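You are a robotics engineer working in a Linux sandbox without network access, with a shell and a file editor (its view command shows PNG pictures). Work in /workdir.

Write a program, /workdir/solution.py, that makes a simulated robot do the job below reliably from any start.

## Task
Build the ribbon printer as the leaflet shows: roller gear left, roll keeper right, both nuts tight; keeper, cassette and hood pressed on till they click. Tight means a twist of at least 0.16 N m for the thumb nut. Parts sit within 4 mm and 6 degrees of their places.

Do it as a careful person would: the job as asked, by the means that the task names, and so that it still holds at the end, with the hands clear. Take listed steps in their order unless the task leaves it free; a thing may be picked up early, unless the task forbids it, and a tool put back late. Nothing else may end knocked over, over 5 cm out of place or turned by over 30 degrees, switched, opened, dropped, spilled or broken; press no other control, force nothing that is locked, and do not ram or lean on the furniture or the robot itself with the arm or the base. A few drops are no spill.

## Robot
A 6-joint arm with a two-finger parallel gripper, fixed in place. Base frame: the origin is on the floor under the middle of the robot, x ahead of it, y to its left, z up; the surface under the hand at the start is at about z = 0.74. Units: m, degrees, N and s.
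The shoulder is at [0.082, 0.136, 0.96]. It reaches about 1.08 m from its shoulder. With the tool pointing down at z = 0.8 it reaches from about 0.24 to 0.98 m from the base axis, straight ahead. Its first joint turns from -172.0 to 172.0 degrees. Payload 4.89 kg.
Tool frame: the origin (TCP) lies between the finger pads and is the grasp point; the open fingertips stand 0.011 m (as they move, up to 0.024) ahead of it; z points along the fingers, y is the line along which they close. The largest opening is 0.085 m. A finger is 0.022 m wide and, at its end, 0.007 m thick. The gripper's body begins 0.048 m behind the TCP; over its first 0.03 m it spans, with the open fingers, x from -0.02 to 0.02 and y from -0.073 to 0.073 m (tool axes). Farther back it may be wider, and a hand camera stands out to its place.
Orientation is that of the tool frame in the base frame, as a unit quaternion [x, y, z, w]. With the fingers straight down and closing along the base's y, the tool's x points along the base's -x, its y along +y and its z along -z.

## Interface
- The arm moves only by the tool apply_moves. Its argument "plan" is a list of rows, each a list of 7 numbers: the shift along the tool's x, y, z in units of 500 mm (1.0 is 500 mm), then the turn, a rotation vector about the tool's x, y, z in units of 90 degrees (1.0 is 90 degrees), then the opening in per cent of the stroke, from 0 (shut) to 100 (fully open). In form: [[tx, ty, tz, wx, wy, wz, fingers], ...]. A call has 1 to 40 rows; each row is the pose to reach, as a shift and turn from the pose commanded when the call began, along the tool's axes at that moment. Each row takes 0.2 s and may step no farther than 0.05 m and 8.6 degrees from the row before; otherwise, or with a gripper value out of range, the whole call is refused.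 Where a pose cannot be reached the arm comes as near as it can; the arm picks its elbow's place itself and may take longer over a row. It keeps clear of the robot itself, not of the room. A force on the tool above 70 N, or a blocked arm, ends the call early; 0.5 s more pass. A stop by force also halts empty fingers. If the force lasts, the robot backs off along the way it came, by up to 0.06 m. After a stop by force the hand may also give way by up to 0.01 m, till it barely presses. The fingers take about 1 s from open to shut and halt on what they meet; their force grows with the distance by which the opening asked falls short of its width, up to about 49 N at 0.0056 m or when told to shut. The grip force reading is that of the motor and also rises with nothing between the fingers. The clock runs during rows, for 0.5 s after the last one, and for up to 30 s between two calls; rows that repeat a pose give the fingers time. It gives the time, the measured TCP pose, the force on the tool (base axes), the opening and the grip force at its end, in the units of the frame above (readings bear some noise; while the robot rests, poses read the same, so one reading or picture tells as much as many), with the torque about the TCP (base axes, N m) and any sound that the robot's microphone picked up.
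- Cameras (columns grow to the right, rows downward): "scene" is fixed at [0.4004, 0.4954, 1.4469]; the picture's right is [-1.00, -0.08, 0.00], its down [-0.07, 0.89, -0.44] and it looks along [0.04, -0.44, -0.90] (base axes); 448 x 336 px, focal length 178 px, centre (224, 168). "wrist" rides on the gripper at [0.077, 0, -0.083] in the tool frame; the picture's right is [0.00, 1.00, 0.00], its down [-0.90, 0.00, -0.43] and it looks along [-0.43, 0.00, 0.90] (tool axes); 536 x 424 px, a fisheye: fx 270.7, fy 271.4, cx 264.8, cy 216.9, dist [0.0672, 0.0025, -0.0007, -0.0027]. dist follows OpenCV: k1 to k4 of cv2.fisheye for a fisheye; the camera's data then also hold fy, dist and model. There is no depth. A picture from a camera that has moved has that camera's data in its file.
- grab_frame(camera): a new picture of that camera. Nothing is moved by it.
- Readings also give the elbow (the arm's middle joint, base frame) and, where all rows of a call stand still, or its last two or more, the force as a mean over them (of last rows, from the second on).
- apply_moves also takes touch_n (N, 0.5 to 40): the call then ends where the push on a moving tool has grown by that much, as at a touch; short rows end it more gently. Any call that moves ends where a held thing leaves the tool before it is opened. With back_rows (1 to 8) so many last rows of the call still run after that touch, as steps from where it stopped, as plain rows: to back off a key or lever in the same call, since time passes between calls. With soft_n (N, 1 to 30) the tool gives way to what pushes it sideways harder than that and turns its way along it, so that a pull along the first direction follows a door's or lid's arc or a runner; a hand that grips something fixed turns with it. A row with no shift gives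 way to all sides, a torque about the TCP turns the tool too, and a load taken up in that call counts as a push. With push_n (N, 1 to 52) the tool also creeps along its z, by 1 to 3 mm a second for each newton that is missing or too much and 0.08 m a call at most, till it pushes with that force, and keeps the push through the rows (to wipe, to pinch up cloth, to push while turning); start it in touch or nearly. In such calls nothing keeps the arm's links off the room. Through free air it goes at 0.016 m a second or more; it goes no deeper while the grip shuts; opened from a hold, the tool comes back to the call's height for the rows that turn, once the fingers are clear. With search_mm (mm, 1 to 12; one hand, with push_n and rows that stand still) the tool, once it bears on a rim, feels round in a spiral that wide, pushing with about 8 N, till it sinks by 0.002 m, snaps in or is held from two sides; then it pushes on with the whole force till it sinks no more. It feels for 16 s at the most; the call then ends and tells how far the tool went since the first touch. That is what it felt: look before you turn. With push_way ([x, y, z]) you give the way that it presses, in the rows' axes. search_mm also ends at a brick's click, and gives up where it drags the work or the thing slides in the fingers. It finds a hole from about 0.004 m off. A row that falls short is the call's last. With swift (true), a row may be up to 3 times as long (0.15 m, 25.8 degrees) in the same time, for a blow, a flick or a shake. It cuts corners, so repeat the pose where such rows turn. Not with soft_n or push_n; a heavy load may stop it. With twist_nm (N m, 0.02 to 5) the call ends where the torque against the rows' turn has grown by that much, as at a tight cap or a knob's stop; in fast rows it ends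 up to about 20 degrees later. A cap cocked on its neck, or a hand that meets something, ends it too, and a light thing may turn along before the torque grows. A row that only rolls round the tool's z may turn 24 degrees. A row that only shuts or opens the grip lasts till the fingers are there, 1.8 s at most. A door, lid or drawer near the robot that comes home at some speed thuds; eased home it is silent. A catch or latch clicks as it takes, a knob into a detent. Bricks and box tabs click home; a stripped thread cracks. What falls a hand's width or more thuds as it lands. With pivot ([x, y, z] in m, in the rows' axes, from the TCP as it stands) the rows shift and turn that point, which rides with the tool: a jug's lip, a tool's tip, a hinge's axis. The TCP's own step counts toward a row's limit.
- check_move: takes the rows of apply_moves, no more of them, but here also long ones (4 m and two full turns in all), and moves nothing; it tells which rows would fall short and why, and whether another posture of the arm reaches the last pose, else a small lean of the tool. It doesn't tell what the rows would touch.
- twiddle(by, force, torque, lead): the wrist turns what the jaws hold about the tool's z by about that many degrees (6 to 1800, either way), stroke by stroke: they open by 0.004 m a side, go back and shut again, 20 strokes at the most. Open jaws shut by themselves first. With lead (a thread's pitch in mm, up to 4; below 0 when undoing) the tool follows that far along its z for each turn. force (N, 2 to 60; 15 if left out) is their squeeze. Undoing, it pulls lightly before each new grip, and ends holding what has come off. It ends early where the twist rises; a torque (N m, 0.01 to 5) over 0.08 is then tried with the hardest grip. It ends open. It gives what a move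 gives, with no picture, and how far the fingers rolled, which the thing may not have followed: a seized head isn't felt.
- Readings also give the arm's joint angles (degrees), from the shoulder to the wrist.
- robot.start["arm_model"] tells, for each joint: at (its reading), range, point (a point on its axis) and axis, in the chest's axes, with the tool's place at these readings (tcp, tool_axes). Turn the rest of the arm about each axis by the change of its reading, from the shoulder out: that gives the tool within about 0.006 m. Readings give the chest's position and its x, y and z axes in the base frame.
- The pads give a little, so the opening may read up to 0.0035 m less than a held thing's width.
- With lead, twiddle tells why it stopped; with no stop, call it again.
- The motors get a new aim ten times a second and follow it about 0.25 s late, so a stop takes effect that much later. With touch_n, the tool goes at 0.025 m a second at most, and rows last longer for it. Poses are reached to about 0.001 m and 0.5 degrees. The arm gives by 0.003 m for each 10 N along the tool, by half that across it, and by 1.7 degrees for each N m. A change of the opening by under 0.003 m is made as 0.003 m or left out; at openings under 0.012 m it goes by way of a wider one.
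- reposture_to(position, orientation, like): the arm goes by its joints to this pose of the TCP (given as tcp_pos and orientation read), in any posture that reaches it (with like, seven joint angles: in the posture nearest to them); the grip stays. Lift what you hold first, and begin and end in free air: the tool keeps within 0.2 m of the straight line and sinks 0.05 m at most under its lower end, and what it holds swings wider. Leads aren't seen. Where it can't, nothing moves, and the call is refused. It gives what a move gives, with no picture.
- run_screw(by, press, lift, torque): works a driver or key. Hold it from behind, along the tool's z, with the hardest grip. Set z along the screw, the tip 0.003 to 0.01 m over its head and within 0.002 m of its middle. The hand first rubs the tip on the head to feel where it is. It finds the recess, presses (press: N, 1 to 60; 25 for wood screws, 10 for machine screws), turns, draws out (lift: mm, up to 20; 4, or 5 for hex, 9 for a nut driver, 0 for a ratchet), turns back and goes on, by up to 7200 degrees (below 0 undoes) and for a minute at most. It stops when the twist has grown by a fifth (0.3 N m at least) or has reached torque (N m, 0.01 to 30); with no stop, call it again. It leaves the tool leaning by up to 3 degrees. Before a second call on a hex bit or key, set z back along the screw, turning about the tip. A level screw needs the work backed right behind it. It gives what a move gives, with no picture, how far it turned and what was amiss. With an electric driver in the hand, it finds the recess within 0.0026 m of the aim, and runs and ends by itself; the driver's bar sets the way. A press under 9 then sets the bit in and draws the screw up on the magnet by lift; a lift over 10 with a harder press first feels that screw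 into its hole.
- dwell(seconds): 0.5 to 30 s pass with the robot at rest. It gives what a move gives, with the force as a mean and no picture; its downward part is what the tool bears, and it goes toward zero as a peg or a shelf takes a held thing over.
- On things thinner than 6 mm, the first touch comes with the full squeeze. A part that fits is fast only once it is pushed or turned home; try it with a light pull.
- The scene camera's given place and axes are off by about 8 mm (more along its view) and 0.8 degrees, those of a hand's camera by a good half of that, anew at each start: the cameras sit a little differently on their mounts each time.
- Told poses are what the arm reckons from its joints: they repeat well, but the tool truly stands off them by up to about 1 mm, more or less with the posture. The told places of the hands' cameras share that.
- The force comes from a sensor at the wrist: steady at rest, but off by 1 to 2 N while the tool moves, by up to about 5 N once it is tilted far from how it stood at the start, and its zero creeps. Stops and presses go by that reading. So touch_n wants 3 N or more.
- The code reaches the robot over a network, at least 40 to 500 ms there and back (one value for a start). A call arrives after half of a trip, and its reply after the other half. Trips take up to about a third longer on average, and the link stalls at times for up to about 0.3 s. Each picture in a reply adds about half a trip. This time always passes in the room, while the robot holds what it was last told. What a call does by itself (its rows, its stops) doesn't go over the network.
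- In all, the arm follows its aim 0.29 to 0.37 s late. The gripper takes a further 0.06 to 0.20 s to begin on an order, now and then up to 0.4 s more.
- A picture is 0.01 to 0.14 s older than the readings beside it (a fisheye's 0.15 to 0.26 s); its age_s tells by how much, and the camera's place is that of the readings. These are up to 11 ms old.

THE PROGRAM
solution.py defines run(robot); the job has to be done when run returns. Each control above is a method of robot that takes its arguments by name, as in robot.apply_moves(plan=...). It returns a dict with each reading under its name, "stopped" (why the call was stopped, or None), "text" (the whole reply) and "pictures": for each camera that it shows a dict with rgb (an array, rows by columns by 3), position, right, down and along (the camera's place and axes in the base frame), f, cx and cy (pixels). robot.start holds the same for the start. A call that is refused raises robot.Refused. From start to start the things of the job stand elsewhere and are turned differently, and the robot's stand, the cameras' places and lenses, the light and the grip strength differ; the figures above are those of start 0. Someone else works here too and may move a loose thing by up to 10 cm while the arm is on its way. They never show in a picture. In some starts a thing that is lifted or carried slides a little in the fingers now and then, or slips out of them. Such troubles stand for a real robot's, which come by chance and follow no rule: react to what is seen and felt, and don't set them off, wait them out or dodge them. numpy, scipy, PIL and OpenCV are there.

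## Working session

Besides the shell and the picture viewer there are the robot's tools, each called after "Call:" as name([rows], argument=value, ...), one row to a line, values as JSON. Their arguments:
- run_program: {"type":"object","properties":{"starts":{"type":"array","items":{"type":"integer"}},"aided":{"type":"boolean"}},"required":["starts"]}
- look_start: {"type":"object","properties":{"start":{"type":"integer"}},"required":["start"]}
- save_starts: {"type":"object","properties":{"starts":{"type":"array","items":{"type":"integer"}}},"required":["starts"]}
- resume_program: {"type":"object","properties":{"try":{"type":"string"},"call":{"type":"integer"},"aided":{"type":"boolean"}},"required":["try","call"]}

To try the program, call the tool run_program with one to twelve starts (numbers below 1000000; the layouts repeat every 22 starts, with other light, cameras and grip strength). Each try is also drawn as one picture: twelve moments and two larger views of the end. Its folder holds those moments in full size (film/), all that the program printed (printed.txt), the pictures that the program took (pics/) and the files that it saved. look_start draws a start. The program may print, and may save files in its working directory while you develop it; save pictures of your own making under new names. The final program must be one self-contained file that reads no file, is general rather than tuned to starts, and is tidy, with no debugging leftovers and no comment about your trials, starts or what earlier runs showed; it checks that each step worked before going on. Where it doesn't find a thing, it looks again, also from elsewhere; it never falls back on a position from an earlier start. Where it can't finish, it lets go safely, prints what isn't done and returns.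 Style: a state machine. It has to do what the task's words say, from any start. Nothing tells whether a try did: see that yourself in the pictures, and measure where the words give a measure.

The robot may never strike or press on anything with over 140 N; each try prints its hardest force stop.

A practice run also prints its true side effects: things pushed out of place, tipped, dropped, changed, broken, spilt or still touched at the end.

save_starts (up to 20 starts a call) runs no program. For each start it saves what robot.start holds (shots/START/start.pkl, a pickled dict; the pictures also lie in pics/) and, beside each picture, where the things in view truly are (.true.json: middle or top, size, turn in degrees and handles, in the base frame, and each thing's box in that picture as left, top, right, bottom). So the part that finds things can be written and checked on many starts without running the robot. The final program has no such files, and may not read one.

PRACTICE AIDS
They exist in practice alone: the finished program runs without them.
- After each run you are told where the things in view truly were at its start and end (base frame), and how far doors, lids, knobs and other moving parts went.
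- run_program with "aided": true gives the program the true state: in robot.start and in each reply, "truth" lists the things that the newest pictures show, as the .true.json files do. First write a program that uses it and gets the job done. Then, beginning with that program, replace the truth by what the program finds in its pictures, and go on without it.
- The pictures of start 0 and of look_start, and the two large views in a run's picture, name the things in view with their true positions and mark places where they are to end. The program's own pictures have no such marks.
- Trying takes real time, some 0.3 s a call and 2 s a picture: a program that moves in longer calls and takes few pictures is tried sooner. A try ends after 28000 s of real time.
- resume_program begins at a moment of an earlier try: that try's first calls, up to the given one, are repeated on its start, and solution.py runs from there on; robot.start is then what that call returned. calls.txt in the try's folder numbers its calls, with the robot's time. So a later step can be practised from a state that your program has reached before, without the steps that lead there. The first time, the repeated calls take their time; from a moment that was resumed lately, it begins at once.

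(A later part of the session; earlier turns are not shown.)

```bash
cd /workdir; sed -i "s/if state not in('calibrate','take_stock') and (s<0.45 or dd>2)/if state not in('calibrate','take_stock','plan','take') and (s<0.3 or dd>3)/; s/if t\[1\]!='True' or dd>1 or a>1.5/if t[1]!='True' or dd>2 or a>3/" tools/sm.py; python tools/sm.py 022 | sed -E 's/<recover> \{search [a-z 0-9]+\} //g; s/ \{found [0-9]+\}//g; s/ cpu-plan[0-9]+//g; s/ tw[0-9]+\*?//g; s/STOP:stopped in row [0-9]+: it sank[^S]*SPIRAL/SPIRAL/g; s/STOP:stopped in row [0-9]+: the held thing left the tool */LEFT /g; s/\(stopped in row[^)]*\)//g' | cut -c1-700
```

```text
== 022_start176
   spindle {sweep 4} table 0.7393 seat [81.2 1.6 -86.0] {ex 10 True up[-0.02 0.96 -0.29] z20 flat 0.57 free 0.00} cost11.9/lean42/65 {!! 13 DROP 3/33 z126} {ex 18 True up[-0.03 0.95 -0.30] z21 flat 0.60 free 0.59} {!! 18 there is no room to take the spindle} {ex 23 True up[-0.01 0.95 -0.30] z20 flat 0.59 free 0.59} {!! 23 there is no room to take the spindle} {ex 28 True up[0.01 0.95 -0.30] z21 flat 0.59 free 0.59} {!! 28 there is no room to take the spindle} {ex 33 True up[0.01 0.95 -0.30] z20 flat 0.59 free 0.59} {!! 33 there is no room to take the spindle} {ex 38 True up[0.08 0.95 -0.30] z20 flat 0.60 free 0.59} {!! 38 there is no room to take the spindle} {ex 43 True up[0.09 0.95 -0.30] 
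   END 681.0 left ['spindle', 'roller', 'head', 'nut 1', 'nut 2', 'cassette', 'roll', 'keeper', 'reel', 'hood']
== 022_start179
   spindle {sweep 3 cassette=0.49} table 0.7406 seat [78.6 -8.2 -83.3] {ex 9 True up[-0.22 0.97 0.05] z30 flat 0.67 free 0.00} cost1.8/lean3/17/fitup-0.3 <set_down> {search spindle 13} {ex 18 True up[0.07 0.95 -0.30] z20 flat 0.68 free 0.68} cost9.1/lean43/65 {!! 21 DROP 3/37 z136} {ex 26 True up[-0.12 0.94 -0.30] z20 flat 0.73 free 0.73} cost9.1/lean43/65 ali[30]:block=0.00/0.0mm <find_guide> ali[32]:block=0.00/0.0mm ali[33]:block=0.00/0.0mm ins=-0.6
   roller {!! 37 DROP 11/32 z121} {ex 42 True up[0.00 1.00 0.00] z10 flat 0.57 free 0.57} {!! 42 there is no room to take the roller} {ex 47 True up[0.00 1.00 0.00] z10 flat 0.58 free 0.58} {!! 47 there is no room to take the roller} {ex 52 True up[0.00 1.00 0.00] z10 flat 0.57 free 0.59} {!! 52 there is no room to take the roller} {ex 57 True up[0.00 1.00 0.00] z10 flat 0.58 free 0.59} {!! 57 there is no room to take the roller} {ex 62 True up[0.00 1.00 0.00] z10 flat 0.59 free 0.60} {!! 62 there is no room to take the roller} {ex 67 True up[0.00 1.00 0.00] z10 flat 0.57 free 0.58} {!! 67 there is no room to take the roller} {ex 72 True up[0.00 1.00 0.00] z10 flat 0.57 free 0.58} {!! 72 the
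   END 801.9 left ['roller', 'head', 'nut 1', 'nut 2', 'cassette', 'roll', 'keeper', 'reel', 'hood']
== 022_start185
   spindle {sweep 2} table 0.7402 seat [75.9 -4.8 -90.5] {ex 8 True up[0.00 0.00 1.00] z50 flat 0.83 free 0.00} {!! 11 DROP 2/8 z121} {ex 16 True up[0.01 0.01 1.00] z50 flat 0.84 free 0.84} ins=-1.7
   roller {!! 25 DROP 11/16 z109} {ex 30 True up[0.04 0.79 -0.62] z42 flat 0.18 free 0.79} cost7.0/lean40/0 ins=0.8
   head LEFT {!! 39 DROP 7/11 z103} {ex 44 True up[0.00 0.00 1.00] z5 flat 0.63 free 0.62} ins=-1.1
   nut 1 {!! 53 DROP 5/13 z83} {ex 58 True up[0.00 0.00 1.00] z7 flat 0.75 free 0.74} ins=4.4 tig=-0.2
   nut 2 {!! 67 DROP 4/8 z110} {ex 72 True up[0.18 0.98 -0.02] z11 flat 0.32 free 0.71} cost8.7/lean36/55/turnup1.0 <set_down> LEFT {!! 79 the arm was stopped on its way } {ex 84 True up[0.00 0.00 1.00] z7 flat 0.71 free 0.72} LEFT {!! 87 the arm was stopped on its way } {ex 92 True up[0.00 0.00 1.00] z7 flat 0.72 free 0.72} ins=4.3 tig=1.8
   cassette {!! 101 DROP 6/25 z120} {ex 106 True up[0.00 0.00 1.00] z16 flat 0.81 free 0.81} ins=1.9 [snap] pre=-3.8
   roll [thud] {!! 117 DROP 7/14 z179} {ex 122 True up[0.00 0.00 1.00] z25 flat 0.82 free 0.83} ins=-0.2
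   keeper {!! 131 DROP 3/15 z127} {ex 136 True up[0.00 0.00 1.00] z7 flat 0.93 free 0.92} ins=1.2 [snap] pre=-2.1
   reel cost7.8/lean45/45 [thud] {!! 145 DROP 6/31 z149} {ex 150 True up[0.00 1.00 0.00] z29 flat 0.54 free 0.58} {!! 150 there is no room to take the reel} {ex 155 True up[0.00 1.00 0.00] z29 flat 0.56 free 0.59} {!! 155 there is no room to take the reel} {ex 160 True up[0.00 1.00 0.00] z29 flat 0.54 free 0.57} {!! 160 there is no room to take the reel} {ex 165 True up[0.00 1.00 0.00] z29 flat 0.54 free 0.58} {!! 165 there is no room to take the reel} {ex 170 True up[0.00 1.00 0.00] z29 flat 0.55 free 0.59} {!! 170 there is no room to take the reel} {ex 175 True up[0.00 1.00 0.00] z29 flat 0.55 free 0.59} {!! 175 there is no room to take the reel} {ex 180 True up[0.00 1.00 0.00] z29 flat 0.
   END 1765.8 left ['reel', 'hood']
== 022_start188
   spindle {sweep 3} table 0.7403 seat [79.2 1.0 -80.7] {ex 9 True up[-0.06 0.95 -0.30] z20 flat 0.64 free 0.00} cost13.5/lean45/65 {!! 12 DROP 3/37 z130} {ex 17 True up[-0.04 0.95 -0.30] z21 flat 0.49 free 0.47} {!! 17 there is no room to take the spindle} {ex 22 True up[-0.04 0.95 -0.30] z21 flat 0.51 free 0.50} {!! 22 there is no room to take the spindle} {ex 27 True up[-0.02 0.95 -0.30] z21 flat 0.50 free 0.50} {!! 27 there is no room to take the spindle} {ex 32 True up[-0.02 0.96 -0.30] z20 flat 0.49 free 0.48} {!! 32 there is no room to take the spindle} {ex 37 True up[-0.02 0.96 -0.29] z20 flat 0.49 free 0.49} {!! 37 there is no room to take the spindle} {ex 42 True up[-0.02 0.95 -0.3
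   END 660.6 left ['spindle', 'roller', 'head', 'nut 1', 'nut 2', 'cassette', 'roll', 'keeper', 'reel', 'hood']
== 022_start190
   spindle {sweep 2} table 0.7398 seat [73.5 0.6 -86.1] {ex 8 True up[0.00 -0.00 1.00] z51 flat 0.85 free 0.00} {!! 11 DROP 2/12 z120} {ex 16 True up[0.05 0.95 -0.30] z21 flat 0.69 free 0.69} cost9.3/lean50/58 ins=0.9
   roller {!! 25 DROP 11/35 z124} {ex 30 True up[0.01 0.99 -0.12] z13 flat 0.52 free 0.69} ins=0.2
   head cost5.6/lean0/0 [thud] {!! 41 DROP 12/20 z120} {ex 46 True up[0.00 0.00 1.00] z5 flat 0.66 free 0.67} ins=1.0 ver[53]:head=0.54/3.8mm
   nut 1 {!! 57 DROP 6/14 z85} {ex 62 True up[0.09 1.00 -0.00] z12 flat 0.30 free 0.65} cost11.2/lean35/55/turnup1.0 G[65]6.8mm/14.9 <set_down> {search nut 1 66} {ex 71 True up[0.00 0.00 1.00] z7 flat 0.73 free 0.73} {glance nut 2 72 [-7.87 -0.97 0.00][0.0 0.0 1.1]} ins=5.0 tig=1.2
   nut 2 {!! 80 DROP 7/14 z101} {ex 85 True up[0.00 0.00 1.00] z7 flat 0.66 free 0.67} ins=4.5 tig=0.1
   cassette {!! 94 DROP 6/17 z125} {ex 99 True up[0.00 0.00 1.00] z16 flat 0.80 free 0.80} ins=0.9 [snap] pre=-4.5
   roll [thud] {!! 108 DROP 7/14 z167} {ex 113 True up[0.00 0.00 1.00] z25 flat 0.82 free 0.81} ins=-0.1
   keeper rea[120]:keeper=0.10/2.2mm {!! 123 DROP 2/13 z116} {ex 128 True up[0.00 0.00 1.00] z7 flat 0.91 free 0.91} ins=1.5 [snap] pre=-1.3
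   reel cost8.2/lean60/30 G[137]LOST14.4mm/0.2 {!! 137 DROP 6/34 z155} {ex 142 True up[0.00 0.00 1.00] z81 flat 0.08 free 0.64} cost8.2/lean52/38 ins=-1.2
   hood {!! 154 DROP 6/17 z137} {ex 159 True up[0.00 0.00 1.00] z24 flat 0.72 free 0.72} LEFT {!! 162 the arm was stopped on its way } {ex 167 True up[0.00 0.00 1.00] z24 flat 0.74 free 0.74} ins=1.3 [snap] pre=-0.3
   END 1536.7 left []
== 022_start192
   spindle {sweep 3 cassette=0.48} table 0.7398 seat [73.3 2.8 -79.6] {ex 9 True up[-0.07 0.95 -0.30] z20 flat 0.68 free 0.00} cost0.4/lean0/0/fitup-0.3 G[12]6.7mm/7.0 <set_down> {search spindle 13} {ex 18 True up[0.00 0.96 -0.29] z20 flat 0.76 free 0.76} cost9.0/lean49/58 {!! 21 DROP 3/37 z132} {ex 26 True up[-0.05 0.95 -0.30] z21 flat 0.75 free 0.77} cost9.7/lean42/65 G[30]2.5mm/0.4 ins=0.2
   roller {!! 35 DROP 11/17 z121} {ex 40 True up[0.01 1.00 -0.00] z55 flat 0.13 free 0.78} ins=0.1
   head {!! 49 DROP 8/12 z110} {ex 54 True up[-0.00 1.00 -0.00] z18 flat 0.14 free 0.54} {!! 54 there is no room to take the head} {ex 59 True up[-0.00 1.00 -0.00] z18 flat 0.53 free 0.53} {!! 59 there is no room to take the head} {ex 64 True up[-0.00 1.00 -0.00] z18 flat 0.51 free 0.51} {!! 64 there is no room to take the head} {ex 69 True up[-0.00 1.00 -0.00] z18 flat 0.54 free 0.55} {!! 69 there is no room to take the head} {ex 74 True up[-0.00 1.00 -0.00] z18 flat 0.54 free 0.54} {!! 74 there is no room to take the head} {ex 79 True up[-0.00 1.00 -0.00] z18 flat 0.52 free 0.52} {!! 79 there is no room to take the head} {ex 84 True up[-0.00 1.00 -0.00] z18 flat 0.54 free 0.54} {!! 84 ther
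   END 1001.6 left ['head', 'nut 1', 'nut 2', 'cassette', 'roll', 'keeper', 'reel', 'hood']
```

```bash
cd /workdir; ls; ls dev tools; wc -l dev/*.py; ls runs | tail -20
```

```text
dev
old
out
pics
runs
shots
solution.py
start0
tools
dev:
a_head.py
b_kin.py
c_solid.py
d_parts.py
e_view.py
ex1.py
ex2.py
ex3.py
ex4.py
ex5.py
f_find.py
g_arm.py
h_scene.py
i_plan.py
j_jobs.py
k_watch.py
l_build.py
lib0.py
states.txt
t_drop.py
t_early.py
x_arm.py
z_debug.py

tools:
ba.py
build.sh
data.py
dims.py
ed.py
geo.py
held.py
lg.sh
list.py
lk.py
mk.py
mont.py
names.py
quiet.txt
run.py
sm.py
t_kin.py
t_plan.py
track.py
truthpose.py
vis.py
    87 dev/a_head.py
    76 dev/b_kin.py
   144 dev/c_solid.py
    78 dev/d_parts.py
   287 dev/e_view.py
    16 dev/ex1.py
    13 dev/ex2.py
    33 dev/ex3.py
    11 dev/ex4.py
    18 dev/ex5.py
   166 dev/f_find.py
   126 dev/g_arm.py
   209 dev/h_scene.py
   177 dev/i_plan.py
    31 dev/j_jobs.py
   268 dev/k_watch.py
   394 dev/l_build.py
    38 dev/lib0.py
    19 dev/t_drop.py
    20 dev/t_early.py
    52 dev/x_arm.py
   119 dev/z_debug.py
  2382 total
020_start158
020_start160
020_start161
020_start164
020_start165
020_start170
020_start171
020_start173
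020_start174
020_start175
021_start178
021_start184
021_start200
021_start222
022_start176
022_start179
022_start185
022_start188
022_start190
022_start192
```

```bash
cd /workdir; cat dev/i_plan.py
```

```text
# ---------------------------------------------------------------- choosing grasps

class Hold:
    """A way to take a part. The fingers close across its z axis; all sizes are in millimetres.

    The pads bear at the given height on that axis and reach past it by the depth. Their corners keep within the
    limits: over a floor, under a top and not too far past the axis, so that the part can lie on those sides.
    Slants are angles between the tool and the axis, sides are the turns round it at which the width holds.
    A hold is used to fit the part, to fetch it askew from afar, or to turn it over."""

    def __init__(self, use, width, height, depth, limits=(), slants=(0, 12, 24, 36), sides=range(0, 360, 15)):
        self.use, self.width, self.height, self.depth, self.sides = use, width * MM, height, depth, sides
        self.floor, self.top, self.past = (*limits, *(-math.inf, math.inf, math.inf)[len(limits):])
        self.openings = [FULL_OPENING] if use == "fetch" else [self.width + play for play in (0.024, 0.014, 0.008)]
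        self.slants = sorted({sign * slant for slant in slants for sign in (-1, 1)}, key=abs)

    def tool(self, slant, side):
        """The tool's pose in the part's frame."""
        R = turn(UP, side) @ turn(vec(0, 1, 0), slant) @ tool_down(180)
        cos, sin = -R[2, 2], math.hypot(R[0, 2], R[1, 2])
        height = self.height - self.depth * cos
        height = max(height, self.floor + 11 * sin) if cos >= 0 else min(height, self.top - 11 * sin)
        tip = UP * height + unit(R[:, 2] * (1, 1, 0)) * min(self.depth * sin, self.past - 11 * abs(cos))
        return pose(R, tip * MM - R[:, 2] * fingertip(self.width))


ASKEW = [side + turned for side in (0, 180) for turned in (-42, -28, -14, 0, 14, 28, 42)]
TURNING = (15, 35, 45, 55, 72, 90, 108, 125, 135, 145, 162, 180)
HOLDS = {
    "roller": [Hold("fit", 17.8, 0, 7, slants=(90, 78, 102, 66, 114))],
    "head": [Hold("fit", 35.7, 6.5, 9, (1.5,), (0, 12, 24, 36, 46), (0, 180)),
             Hold("fetch", 40, 6.5, 9, (1.5,), (38, 46), ASKEW),
             Hold("turn", 35.7, 5.5, 9, (1.5, 9.5), TURNING, (0, 180))],
    "nut": [Hold("fit", 23, 10, 9, (3,)), Hold("turn", 23, 9.5, 9, (2, 13.5, 10), TURNING)],
    "cassette": [Hold("fit", 31.5, 23, 9, (12,), sides=(0, 180)), Hold("fit", 55, 23, 9, (12,), sides=(90, 270)),
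                 Hold("fetch", 40, 21, 7, (5,), (38, 46), ASKEW),
                 Hold("turn", 31.5, 16, 9, (2, 30), TURNING, (0, 180)),
                 Hold("turn", 55, 16, 9, (2, 30, 14), TURNING, (90, 270))],
    "spindle": [Hold("fit", 24, 56, 8, slants=(0, 20, 35, 45, 52, 58, 65, 75, 90, 107))],
    "roll": [Hold("fit", 54, 37, 11), Hold("turn", 54, 25, 10, (2, 48), TURNING)],
    "keeper": [Hold("fit", 22, 9.5, 9, (4.3,)), Hold("turn", 58, 1.5, 9, (1, 12.5), (72, 90, 108, 120, 128, 140, 160, 180))],
    "reel": [Hold("fit", 54, 52, 10, slants=(45, 52, 60, 68, 90))],
    "hood": [Hold("fit", 14, 43, 9, (36.5,), sides=(0, 180)), Hold("fit", 44, 43, 9, (36.5,), sides=(90, 270))],
}
# The ways in which a part can be put down, the best first. The keeper topples from its rim on to its right side.
RESTS = {
    "roller": [stance("roller", 90)],
    "head": [stance("head", tilt, about=(0, 1, 0)) for tilt in (0, 90, -90, 180)],
    "nut": [stance("nut", tilt) for tilt in (0, 90, 180)],
    "cassette": [stance("cassette"), stance("cassette", 90), stance("cassette", 90, about=(0, 1, 0)), stance("cassette", 180)],
    "spindle": [stance("spindle", 107)],
    "roll": [stance("roll", tilt) for tilt in (0, 90)],
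    "keeper": [stance("keeper", tilt) for tilt in (0, 60, 76, 180)],
    "reel": [stance("reel", 90)],
    "hood": [stance("hood")],
}
APPROACH, MOST_LEAN = 0.05, 70
Move = collections.namedtuple("Move", "cost hold pick opening place goal")


class Planner:
    """Picks a grasp that leaves room both where a part is taken and where it is put."""

    def __init__(self, scene):
        self.scene, self.model = scene, scene.model

    def price(self, name, tool, opening, ways):
        """What a tool pose costs, given the ways on which the hand comes and goes; None if it won't do."""
        poses = [tool] + [shifted(tool, way) for way in ways]
        if lean_of(tool) > MOST_LEAN or abs(tool[2, 1]) > 0.55 or min(self.model.margin(T) for T in poses) < 5:
            return None
        room = 1.0
        for T in poses:
            room = min(room, self.scene.room(T, opening, (name,)))
            if room < 1 * MM:
                return None
        roll = abs(self.model.joints(tool)[5])
        return lean_of(tool) / 12 + max(0.0, 3 - room / (2 * MM)) + roll / 150 + max(0.0, roll - 140) / 10

    def picks(self, name, T, hold, slant):
        found = {}
        for side in hold.sides:
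            tool = T @ hold.tool(slant, side)
            askew = abs(wrap(side, 180)) / 7 * (hold.use == "fetch")
            for extra, opening in enumerate(hold.openings):
                cost = self.price(name, tool, opening, [-APPROACH * tool[:3, 2], 0.03 * UP])
                if cost is not None:
                    found[side] = cost + extra + askew + 6 * abs(tool[2, 1]), tool, opening
                    break
        return found

    def places(self, name, goal, rise, hold, slant, level):
        found = {}
        for side in hold.sides:
            tool = goal @ hold.tool(slant, side)
            if level and abs(tool[2, 1]) > 0.1:
                continue
            cost = self.price(name, tool, hold.width + 0.008, [-0.03 * tool[:3, 2], rise * UP])
            if cost is not None:
                found[side] = cost + 6 * abs(tool[2, 1]), tool
        return found

    def move(self, name, T, goal, rise, known=None):
        """The cheapest way to take the part from T to the goal in one grasp, or None.

        On the way to a stopover, the picks that are known already are given, and any hold will do."""
        stopover = known is not None
        uses = ["fit"] if not stopover else ["fit", "fetch" if min(T[2, 2], goal[2, 2]) > 0.99 else "turn"]
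        best, known = None, known if stopover else {}
        if is_round(name):
            T, goal = squared(T), squared(goal)
        for number, hold in enumerate(HOLDS[kind_of(name)]):
            for slant in hold.slants if hold.use in uses else ():
                least = min(lean_of(goal @ hold.tool(slant, side)) for side in hold.sides)
                if least > MOST_LEAN or (best is not None and least / 12 + number + 0.5 > best.cost):
                    continue
                if (number, slant) not in known:
                    known[number, slant] = self.picks(name, T, hold, slant)
                picks = known[number, slant]
                places = self.places(name, goal, rise, hold, slant, stopover) if picks else {}
                for (a, pick), (b, place) in itertools.product(picks.items(), places.items()):
                    if is_round(name) or a == b or (kind_of(name) in HALF_TURN_ALIKE and abs(a - b) == 180):
                        cost = pick[0] + place[0] + number
                        if best is None or cost < best.cost:
                            best = Move(cost, hold, pick[1], pick[2], place[1], goal)
        return best

    def resting_places(self, name, near, most):
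        """Poses on the bare table at which the part could wait: a list for each way to lie and each spot."""
        spots = self.scene.open_spots(shape_of(name).radius + 0.02, near, (name,))[:most]
        for rests in RESTS[kind_of(name)]:
            yaws = [0] if is_round(name) and abs(rests[2, 2]) > 0.99 else range(0, 360, 30)
            for spot in spots:
                yield [flat_pose(spot, yaw) @ rests for yaw in yaws]

    def stopover(self, name, T, goal, rise, further, spots):
        """A move to a bare spot from which the part can get to the goal with so many further stopovers, or None."""
        known = {}
        for poses in self.resting_places(name, T[:3, 3], spots):
            moves = [self.move(name, T, there, 0.03, known) for there in poses]
            for first in sorted(filter(None, moves), key=lambda move: move.cost)[:2 if further else None]:
                if self.stopover(name, first.goal, goal, rise, further - 1, 1) if further \
                        else self.move(name, first.goal, goal, rise):
                    return first
        return None

    def next_move(self, name, T, goal, rise):
        """The first move of the shortest series that takes the part to the goal, or None."""
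        move = self.move(name, T, goal, rise)
        for further, spots in enumerate((8, 3, 2)):
            move = move or self.stopover(name, T, goal, rise, further, spots)
        return move

    def way_down(self, name, tool, grasp, opening):
        """A tool pose at which the held part, as it sits in the fingers, lies on or just over bare table; or None."""
        spins = [pose(turn(UP, spin)) for spin in (range(0, 360, 15) if is_round(name) else [0])]
        for lift in (0, 0.006, 0.015):
            for poses in self.resting_places(name, tool[:3, 3], 4):
                options = [shifted(there, lift * UP) @ spin @ inverse(grasp) for there in poses for spin in spins]
                for option in sorted(options, key=lambda T: 2 * lean_of(T) + apart(T, tool)[1] + 200 * abs(T[2, 1])):
                    if self.price(name, option, opening, [-0.03 * option[:3, 2], 0.03 * UP]) is not None:
                        return option
        return None

    def viewpoints(self, point, opening, load=None, height=0.115):
        """Tool poses from which the camera sees this point well, the handiest first."""
        out = (point - self.model.base) * (1, 1, 0)
        found = []
        for side in (180, 135, 225, 90, 270, 45, 315):
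            for rise, drawn in itertools.product((0, 0.04, 0.1), (0, 0.04, 0.08, 0.14, 0.2)):
                tool = pose(tool_down(bearing(out) + side), point - unit(out) * drawn + UP * (height + rise))
                if self.model.margin(tool) > 5 and self.scene.room(tool, opening, load=load) > 0.012:
                    found.append((drawn * (1 if side == 180 else 3) + rise / 2, side, tool))
                    break
        return [(side, tool) for _, side, tool in sorted(found, key=lambda f: f[0])]
```

```bash
cd /workdir; cat dev/l_build.py
```

```text
# ---------------------------------------------------------------- the state machine

CLEARANCE, HOVER = 0.018, 0.007
NUT_GRIP, NUT_TWIST, NUT_TRAVEL = HOLDS["nut"][0].tool(0, 0), 0.24, 1440
MOST_MISHAPS = 9


class Builder(Watcher):
    """Each state is a method that does its step, checks it and returns the next state."""

    def __init__(self, robot):
        super().__init__(robot)
        self.todo = list(JOBS)
        self.views, self.doubtful = [], []
        self.move, self.final, self.width = None, False, 0.0
        self.stage, self.mishaps, self.jams, self.guide_stands = self.survey, 0, 0, False

    def run(self):
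        state = self.survey
        while state is not None:
            try:
                state = state()
            except (Trouble, ArithmeticError, LookupError, ValueError) as trouble:
                print(f"Mishap: {trouble}.")
                self.mishaps += getattr(trouble, "weight", 2)
                state = self.recover if self.mishaps <= MOST_MISHAPS and self.todo else self.give_up

    @property
    def job(self):
        return self.todo[0]

    @property
    def seat(self):
        return self.scene.poses[self.job.base] @ self.job.seat

    @property
    def above_seat(self):
        return (self.arm.tool @ self.grasp)[2, 3] - self.seat[2, 3]

    def tool_for(self, goal, like):
        """The tool pose, near the one given, that puts the held part at the goal."""
        return nearest_alike(self.held, goal, like @ self.grasp) @ inverse(self.grasp)

    def upright_over(self, tool, opening):
        """Brings the hand, fingers straight down, to just over this pose; a round part may be met from any side."""
        name = self.job.part
        options = [tool @ pose(turn(UP, spin)) for spin in range(0, 360, 15 if is_round(name) else 180)]
        for option in sorted(options, key=lambda T: apart(T, self.arm.tool)[1]):
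            if self.planner.price(name, option, opening, [0.03 * UP]) is not None:
                self.go(shifted(option, 0.03 * UP), opening)
                return option
        raise Trouble(f"there is no room for the hand over the {name}")

    def note_leaflet(self):
        leaflet = find_leaflet(self.views, self.scene.poses["body"][:3, 3], self.scene.blockers())
        if leaflet is not None:
            self.scene.put("leaflet", leaflet)

    def note_rest(self):
        roller = self.scene.poses["roller"]
        if 0.015 < roller[2, 3] - self.scene.table < 0.024 and abs(roller[2, 2]) < 0.02:
            self.scene.put("rest", flat_pose(vec(*roller[:2, 3], self.scene.table), bearing(roller[:3, 2])))

    def let_go(self, way=0.035):
        arm = self.arm
        self.scene.put(self.held, arm.tool @ self.grasp)
        self.held = None
        arm.grip(self.move.opening if self.move.hold.use == "fetch" else self.move.hold.width + 0.008)
        if way:
            arm.line(backed(arm.tool, way), 0.012, hold=2)

    # Getting to know the table

    def survey(self):
        scene = self.scene
        self.views, scores = self.sweep(THINGS, (0.6, 0.75, 0.48)[self.mishaps % 3])
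        if scores["body"] < FAIR:
            raise Trouble("the printer body wasn't seen")
        self.doubtful = [name for name in THINGS if scores[name] < SURE and name != "body"]
        self.note_leaflet()
        scene.chart(self.views)
        return self.calibrate

    def calibrate(self):
        arm, scene = self.arm, self.scene
        middle = scene.middle("body")
        views = best_views(self.views, middle)[:2]
        choices = dict(self.planner.viewpoints(middle, FULL_OPENING, height=0.11))
        for sides in ((45, 90, 135), (180,), (315, 270, 225)):
            for side in [side for side in sides if side in choices][:1]:
                self.go(choices[side], FULL_OPENING)
                views.append(arm.look())
                self.views.append(views[-1])
        body = calibrate(arm.lens, views, SHAPES["body"], scene.poses["body"])
        if self.fit("body", views, body)[1] < SURE:
            raise Trouble("the pictures of the printer body don't agree")
        scene.put("body", body)
        for name in [name for name in THINGS if name in scene.poses and name != "body"]:
            if not any(self.relocate(name, view, 0.03) for view in best_views(self.views, scene.middle(name))[:3]):
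                self.doubtful.append(name)
        self.note_leaflet()
        scene.chart(self.views)
        self.stage = self.feel_table
        return self.feel_table

    def feel_table(self):
        arm, scene = self.arm, self.scene
        rise = self.touch_table() - scene.table
        scene.table += rise
        scene.poses = {name: shifted(T, rise * UP) for name, T in scene.poses.items()}
        arm.lens.correct(inverse(CAMERA_SEAT) @ shifted(arm.lens.seat, -rise * UP))
        self.stage = self.take_stock
        return self.take_stock

    def take_stock(self):
        scene = self.scene
        for name in sorted({"spindle", *self.doubtful}, key=THINGS.index):
            if name not in scene.poses or not self.examine(name, scene.middle(name)):
                scene.remove(name)
                self.lose(name)
                self.search(name)
        self.note_rest()
        if np.linalg.norm((scene.middle("spindle") - scene.middle("block"))[:2]) < 0.004:
            scene.put("spindle", shifted(scene.poses["spindle"], UP * (self.seat - scene.poses["spindle"])[2, 3]))
            scene.bases["spindle"] = "block"
            self.todo.pop(0)
        self.stage, self.mishaps = self.plan, 0
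        return self.plan

    # Fetching a part

    def plan(self):
        if not self.todo:
            return self.finish
        job, scene = self.job, self.scene
        was_lost = job.part in self.lost
        for name in (job.base, job.part):
            if name in self.lost:
                self.search(name)
        T = scene.poses[job.part]
        seat = nearest_alike(job.part, self.seat, T)
        offset = (T - seat)[:3, 3]
        if was_lost and np.linalg.norm(offset[:2]) < 2.5 * MM and offset[2] < job.slack and apart(T, seat)[1] < 5:
            return self.meet_nut if kind_of(job.part) == "nut" else self.tick_off if job.push_fit is None else self.press_on
        self.move = self.planner.next_move(job.part, T, self.seat, job.entry + CLEARANCE)
        if self.move is None:
            self.lose(job.part)
            raise Trouble(f"there is no room to take the {job.part}")
        self.final = apart(self.move.goal, self.seat)[0] < 1 * MM
        return self.reach

    def reach(self):
        arm, scene, name = self.arm, self.scene, self.job.part
        before = scene.poses[name]
        self.go(backed(self.move.pick, APPROACH), self.move.opening)
        view = arm.look()
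        self.glance(view, name)
        if not self.relocate(name, view):
            self.lose(name)
            raise Trouble(f"the {name} isn't where it was")
        if name == "roller":
            self.note_rest()
        now = nearest_alike(name, scene.poses[name], before)
        scene.put(name, now)
        self.move = self.move._replace(pick=now @ inverse(before) @ self.move.pick)
        distance, angle = apart(before, now)
        if distance > 0.005 or angle > 6 or scene.room(self.move.pick, self.move.opening, (name,)) < 0:
            return self.plan
        return self.take

    def take(self):
        arm, name, hold = self.arm, self.job.part, self.move.hold
        askew = hold.use == "fetch"
        arm.line(backed(self.move.pick, 0.035), hold=1)
        met = not arm.line(self.move.pick, 0.005, hold=2, touch_n=6)
        if not met:
            arm.grip(hold.width - (0.018 if askew else 0.008))
        if met or not (arm.opening > hold.width - 0.014 if askew else -0.005 < arm.opening - hold.width < 0.003):
            self.lose(name)
            raise Trouble(f"the fingers didn't close squarely on the {name}")
        view = arm.look()
        if askew:
            self.note_squaring(name, view)
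        else:
            self.relocate(name, view, 0)
        self.note_grasp(name, view)
        self.width, self.jams, self.guide_stands = arm.opening, 0, False
        if not arm.shift(UP * (0.034 if name == "reel" else 0.015), 0.008, hold=2):
            raise Trouble(f"the {name} didn't come up")
        self.gauge_grasp(arm.look())
        return self.carry

    def carry(self):
        goal, rise = (self.seat, self.job.entry + CLEARANCE) if self.final else (self.move.goal, CLEARANCE)
        self.go(self.tool_for(shifted(goal, rise * UP), self.move.place))
        return self.align if self.final else self.set_down

    def set_down(self):
        arm, name, goal = self.arm, self.held, self.move.goal
        self.gauge_grasp(arm.look())
        tool = self.tool_for(goal, arm.tool)
        arm.line(shifted(tool, HOVER * UP))
        arm.line(shifted(tool, -0.02 * UP), 0.003, touch_n=4)
        self.let_go()
        T = self.scene.poses[name]
        if T[2, 2] < 0.99 or abs(T[2, 3] - self.scene.table) > 3 * MM:
            self.lose(name)
        return self.plan

    def put_aside(self):
        """Chooses a bare spot at which the held part can be put down as it sits in the fingers now."""
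        tool = self.planner.way_down(self.held, self.arm.tool, self.grasp, self.arm.opening + 0.008)
        if tool is None:
            raise Trouble(f"there is no place to put the {self.held} down")
        self.move, self.final = self.move._replace(place=tool, goal=tool @ self.grasp), False
        return self.carry

    # Fitting it

    def align(self):
        arm, job = self.arm, self.job
        for _ in range(4):
            view = arm.look()
            if not self.gauge_grasp(view):
                raise Trouble(f"the {job.part} doesn't show well in the fingers")
            if not self.relocate(job.guide, view) and not self.guide_stands:
                return self.find_guide
            if self.scene.room(self.tool_for(self.seat, arm.tool), arm.opening + 0.004) < -0.5 * MM:
                return self.put_aside
            goal = self.tool_for(shifted(self.seat, (job.entry + HOVER) * UP), arm.tool)
            aside, (distance, angle) = np.linalg.norm((goal - arm.tool)[:2, 3]), apart(goal, arm.tool)
            if aside < 0.6 * MM and distance < 2 * MM and angle < 0.5:
                break
            if aside > 0.008:
                return self.carry
            arm.line(goal, 0.01, hold=3)
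        return self.insert

    def find_guide(self):
        """Looks from above for what the part goes on, when that doesn't show past the part in the fingers."""
        guide, before = self.job.guide, self.seat
        if not self.relocate(guide, self.look_at(self.seat[:3, 3], 0, 0.16)):
            self.lose(guide)
            self.search(guide)
        self.guide_stands = apart(before, self.seat)[0] < 3 * MM
        return self.carry

    def insert(self):
        arm, job = self.arm, self.job
        arm.heard.clear()
        above, below = (self.tool_for(shifted(self.seat, rise * UP), arm.tool) for rise in (job.entry + HOVER, -2 * MM))
        arm.follow([above] + straight(above, below, 0.003), touch_n=5)
        for _ in range(2):
            if self.above_seat > job.slack and arm.opening > self.width - 0.003:
                arm.follow([arm.tool] * 4, push_n=10, search_mm=3, push_way=arm.downward)
                arm.shift(-(self.above_seat + 2 * MM) * UP, 0.003, touch_n=5)
        if self.above_seat > job.slack or arm.opening < self.width - 0.003:
            self.jams += 1
            raise Trouble(f"the {job.part} didn't go in")
        if job.push_fit is not None:
            return self.press
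        return self.regrip_nut if kind_of(job.part) == "nut" else self.release

    def regrip_nut(self):
        """Lets the nut go on its stud and stands the hand upright over it."""
        arm, on_stud = self.arm, shifted(self.seat, self.above_seat * UP)
        self.let_go(0)
        self.scene.put(self.job.part, on_stud)
        arm.line(pose(tool_axes(-UP, arm.tool[:3, 1]), (on_stud @ NUT_GRIP)[:3, 3]), 0.005, hold=2)
        return self.tighten

    def meet_nut(self):
        """Brings the fingers round a nut that sits on its stud already."""
        on_stud = shifted(self.seat, (self.scene.poses[self.job.part] - self.seat)[2, 3] * UP)
        if not self.arm.line(self.upright_over(on_stud @ NUT_GRIP, 0.033), 0.005, hold=2, touch_n=6):
            raise Trouble(f"the fingers met something over {self.job.part}")
        return self.tighten

    def tighten(self):
        """Runs the nut down till its twist rises; one that binds early is eased back and run down once more."""
        arm, turned, eased = self.arm, 0, False
        for _ in range(8):
            turned += arm.screw(1080, force=15, torque=NUT_TWIST)
            if "rose to the torque" not in (arm.stopped or ""):
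                continue
            if turned > NUT_TRAVEL or eased:
                arm.line(backed(arm.tool, 0.035), 0.012, hold=2)
                return self.verify
            arm.screw(-360, force=30)
            eased = True
        self.lose(self.job.part)
        raise Trouble(f"{self.job.part} didn't come tight", weight=3)

    def press(self):
        self.arm.push_home(48)
        if not self.arm.clicked and self.above_seat > 3 * MM:
            self.jams += 1
            raise Trouble(f"the {self.job.part} didn't go home")
        return self.release

    def release(self):
        self.let_go()
        return self.verify if self.job.push_fit is None or self.arm.clicked else self.press_on

    def press_on(self):
        """Presses a push fit with the fingertips, when the grip alone didn't bring it home."""
        arm, (opening, height) = self.arm, self.job.push_fit
        tool = self.upright_over(self.seat @ pose(tool_down(180), UP * (height + fingertip(opening))), opening)
        arm.line(shifted(tool, -0.003 * UP), 0.003, touch_n=6)
        arm.push_home(52)
        arm.shift(0.035 * UP, hold=2)
        if not arm.clicked:
            raise Trouble(f"the {self.job.part} didn't click")
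        return self.verify

    def verify(self):
        """Sees that the part is in its seat. A click or the nut's twist outweighs a poor picture."""
        job, scene = self.job, self.scene
        for skip in (None, 0, 3):
            view = self.arm.look() if skip is None else self.look_at(self.seat[:3, 3], skip)
            self.relocate(job.base, view, 0)
            seat = nearest_alike(job.part, self.seat, scene.poses[job.part])
            T, score = self.fit(job.part, [view], seat, (1.5, 1.5, 1.5, 1, 1, 1))
            if score > 0.8 * LIKELY and apart(T, seat)[0] < 3.5 * MM:
                scene.put(job.part, T)
                return self.tick_off
        if job.push_fit is not None or kind_of(job.part) == "nut":
            return self.tick_off
        self.lose(job.part)
        raise Trouble(f"the {job.part} isn't in its seat")

    def tick_off(self):
        job, scene = self.job, self.scene
        seat = nearest_alike(job.part, self.seat, scene.poses[job.part])
        play = (scene.poses[job.part] - seat)[:3, 3] * (1, 1, 0) * (job.base != "body")
        scene.put(job.part, shifted(seat, play))
        scene.bases[job.part] = job.base
        if job.part == "keeper":
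            scene.put("reel", scene.poses["spindle"])
            for name in ("spindle", "roll", "keeper"):
                scene.remove(name)
            scene.bases["reel"] = "block"
        self.todo.pop(0)
        self.mishaps = 0
        return self.plan

    # Mishaps and the end

    def recover(self):
        """Frees the hand, sees whether it still holds its part, and takes the step up again."""
        arm = self.arm
        if self.held is not None:
            arm.dwell()
            if arm.opening < self.width - 0.004:
                self.lost[self.held] = apply(arm.tool @ self.grasp, shape_of(self.held).centre)
                self.held = None
        if self.held is None:
            if self.move is not None and arm.opening < self.move.opening - 0.004:
                arm.grip(min(self.move.opening, arm.opening + 0.01))
            if arm.tool[2, 3] < self.scene.table + 0.16:
                arm.line(backed(arm.tool, 0.04), 0.012, hold=2)
            return self.stage
        rise = self.job.entry + HOVER - self.above_seat
        if np.linalg.norm((arm.tool @ self.grasp - self.seat)[:2, 3]) < 0.02 and rise > 0:
            arm.shift(rise * UP, 0.006, hold=2)
        self.gauge_grasp(arm.look())
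        self.guide_stands = False
        return self.put_aside if self.jams >= 2 or self.mishaps % 3 == 0 else self.carry

    def give_up(self):
        arm = self.arm
        try:
            if self.held is not None:
                self.put_aside()
                self.carry()
                self.set_down()
        except Trouble:
            if self.held is not None:
                arm.shift(-0.3 * UP, 0.005, touch_n=5)
                self.let_go()
        arm.shift(0.05 * UP)
        print("Not done:", ", ".join(f"{job.part} on {job.base}" for job in self.todo) or "the last look")
        return None

    def finish(self):
        self.look_at(self.scene.middle("body"), height=0.16)
        print("The printer is built.")
        return None


def run(robot):
    Builder(robot).run()
```

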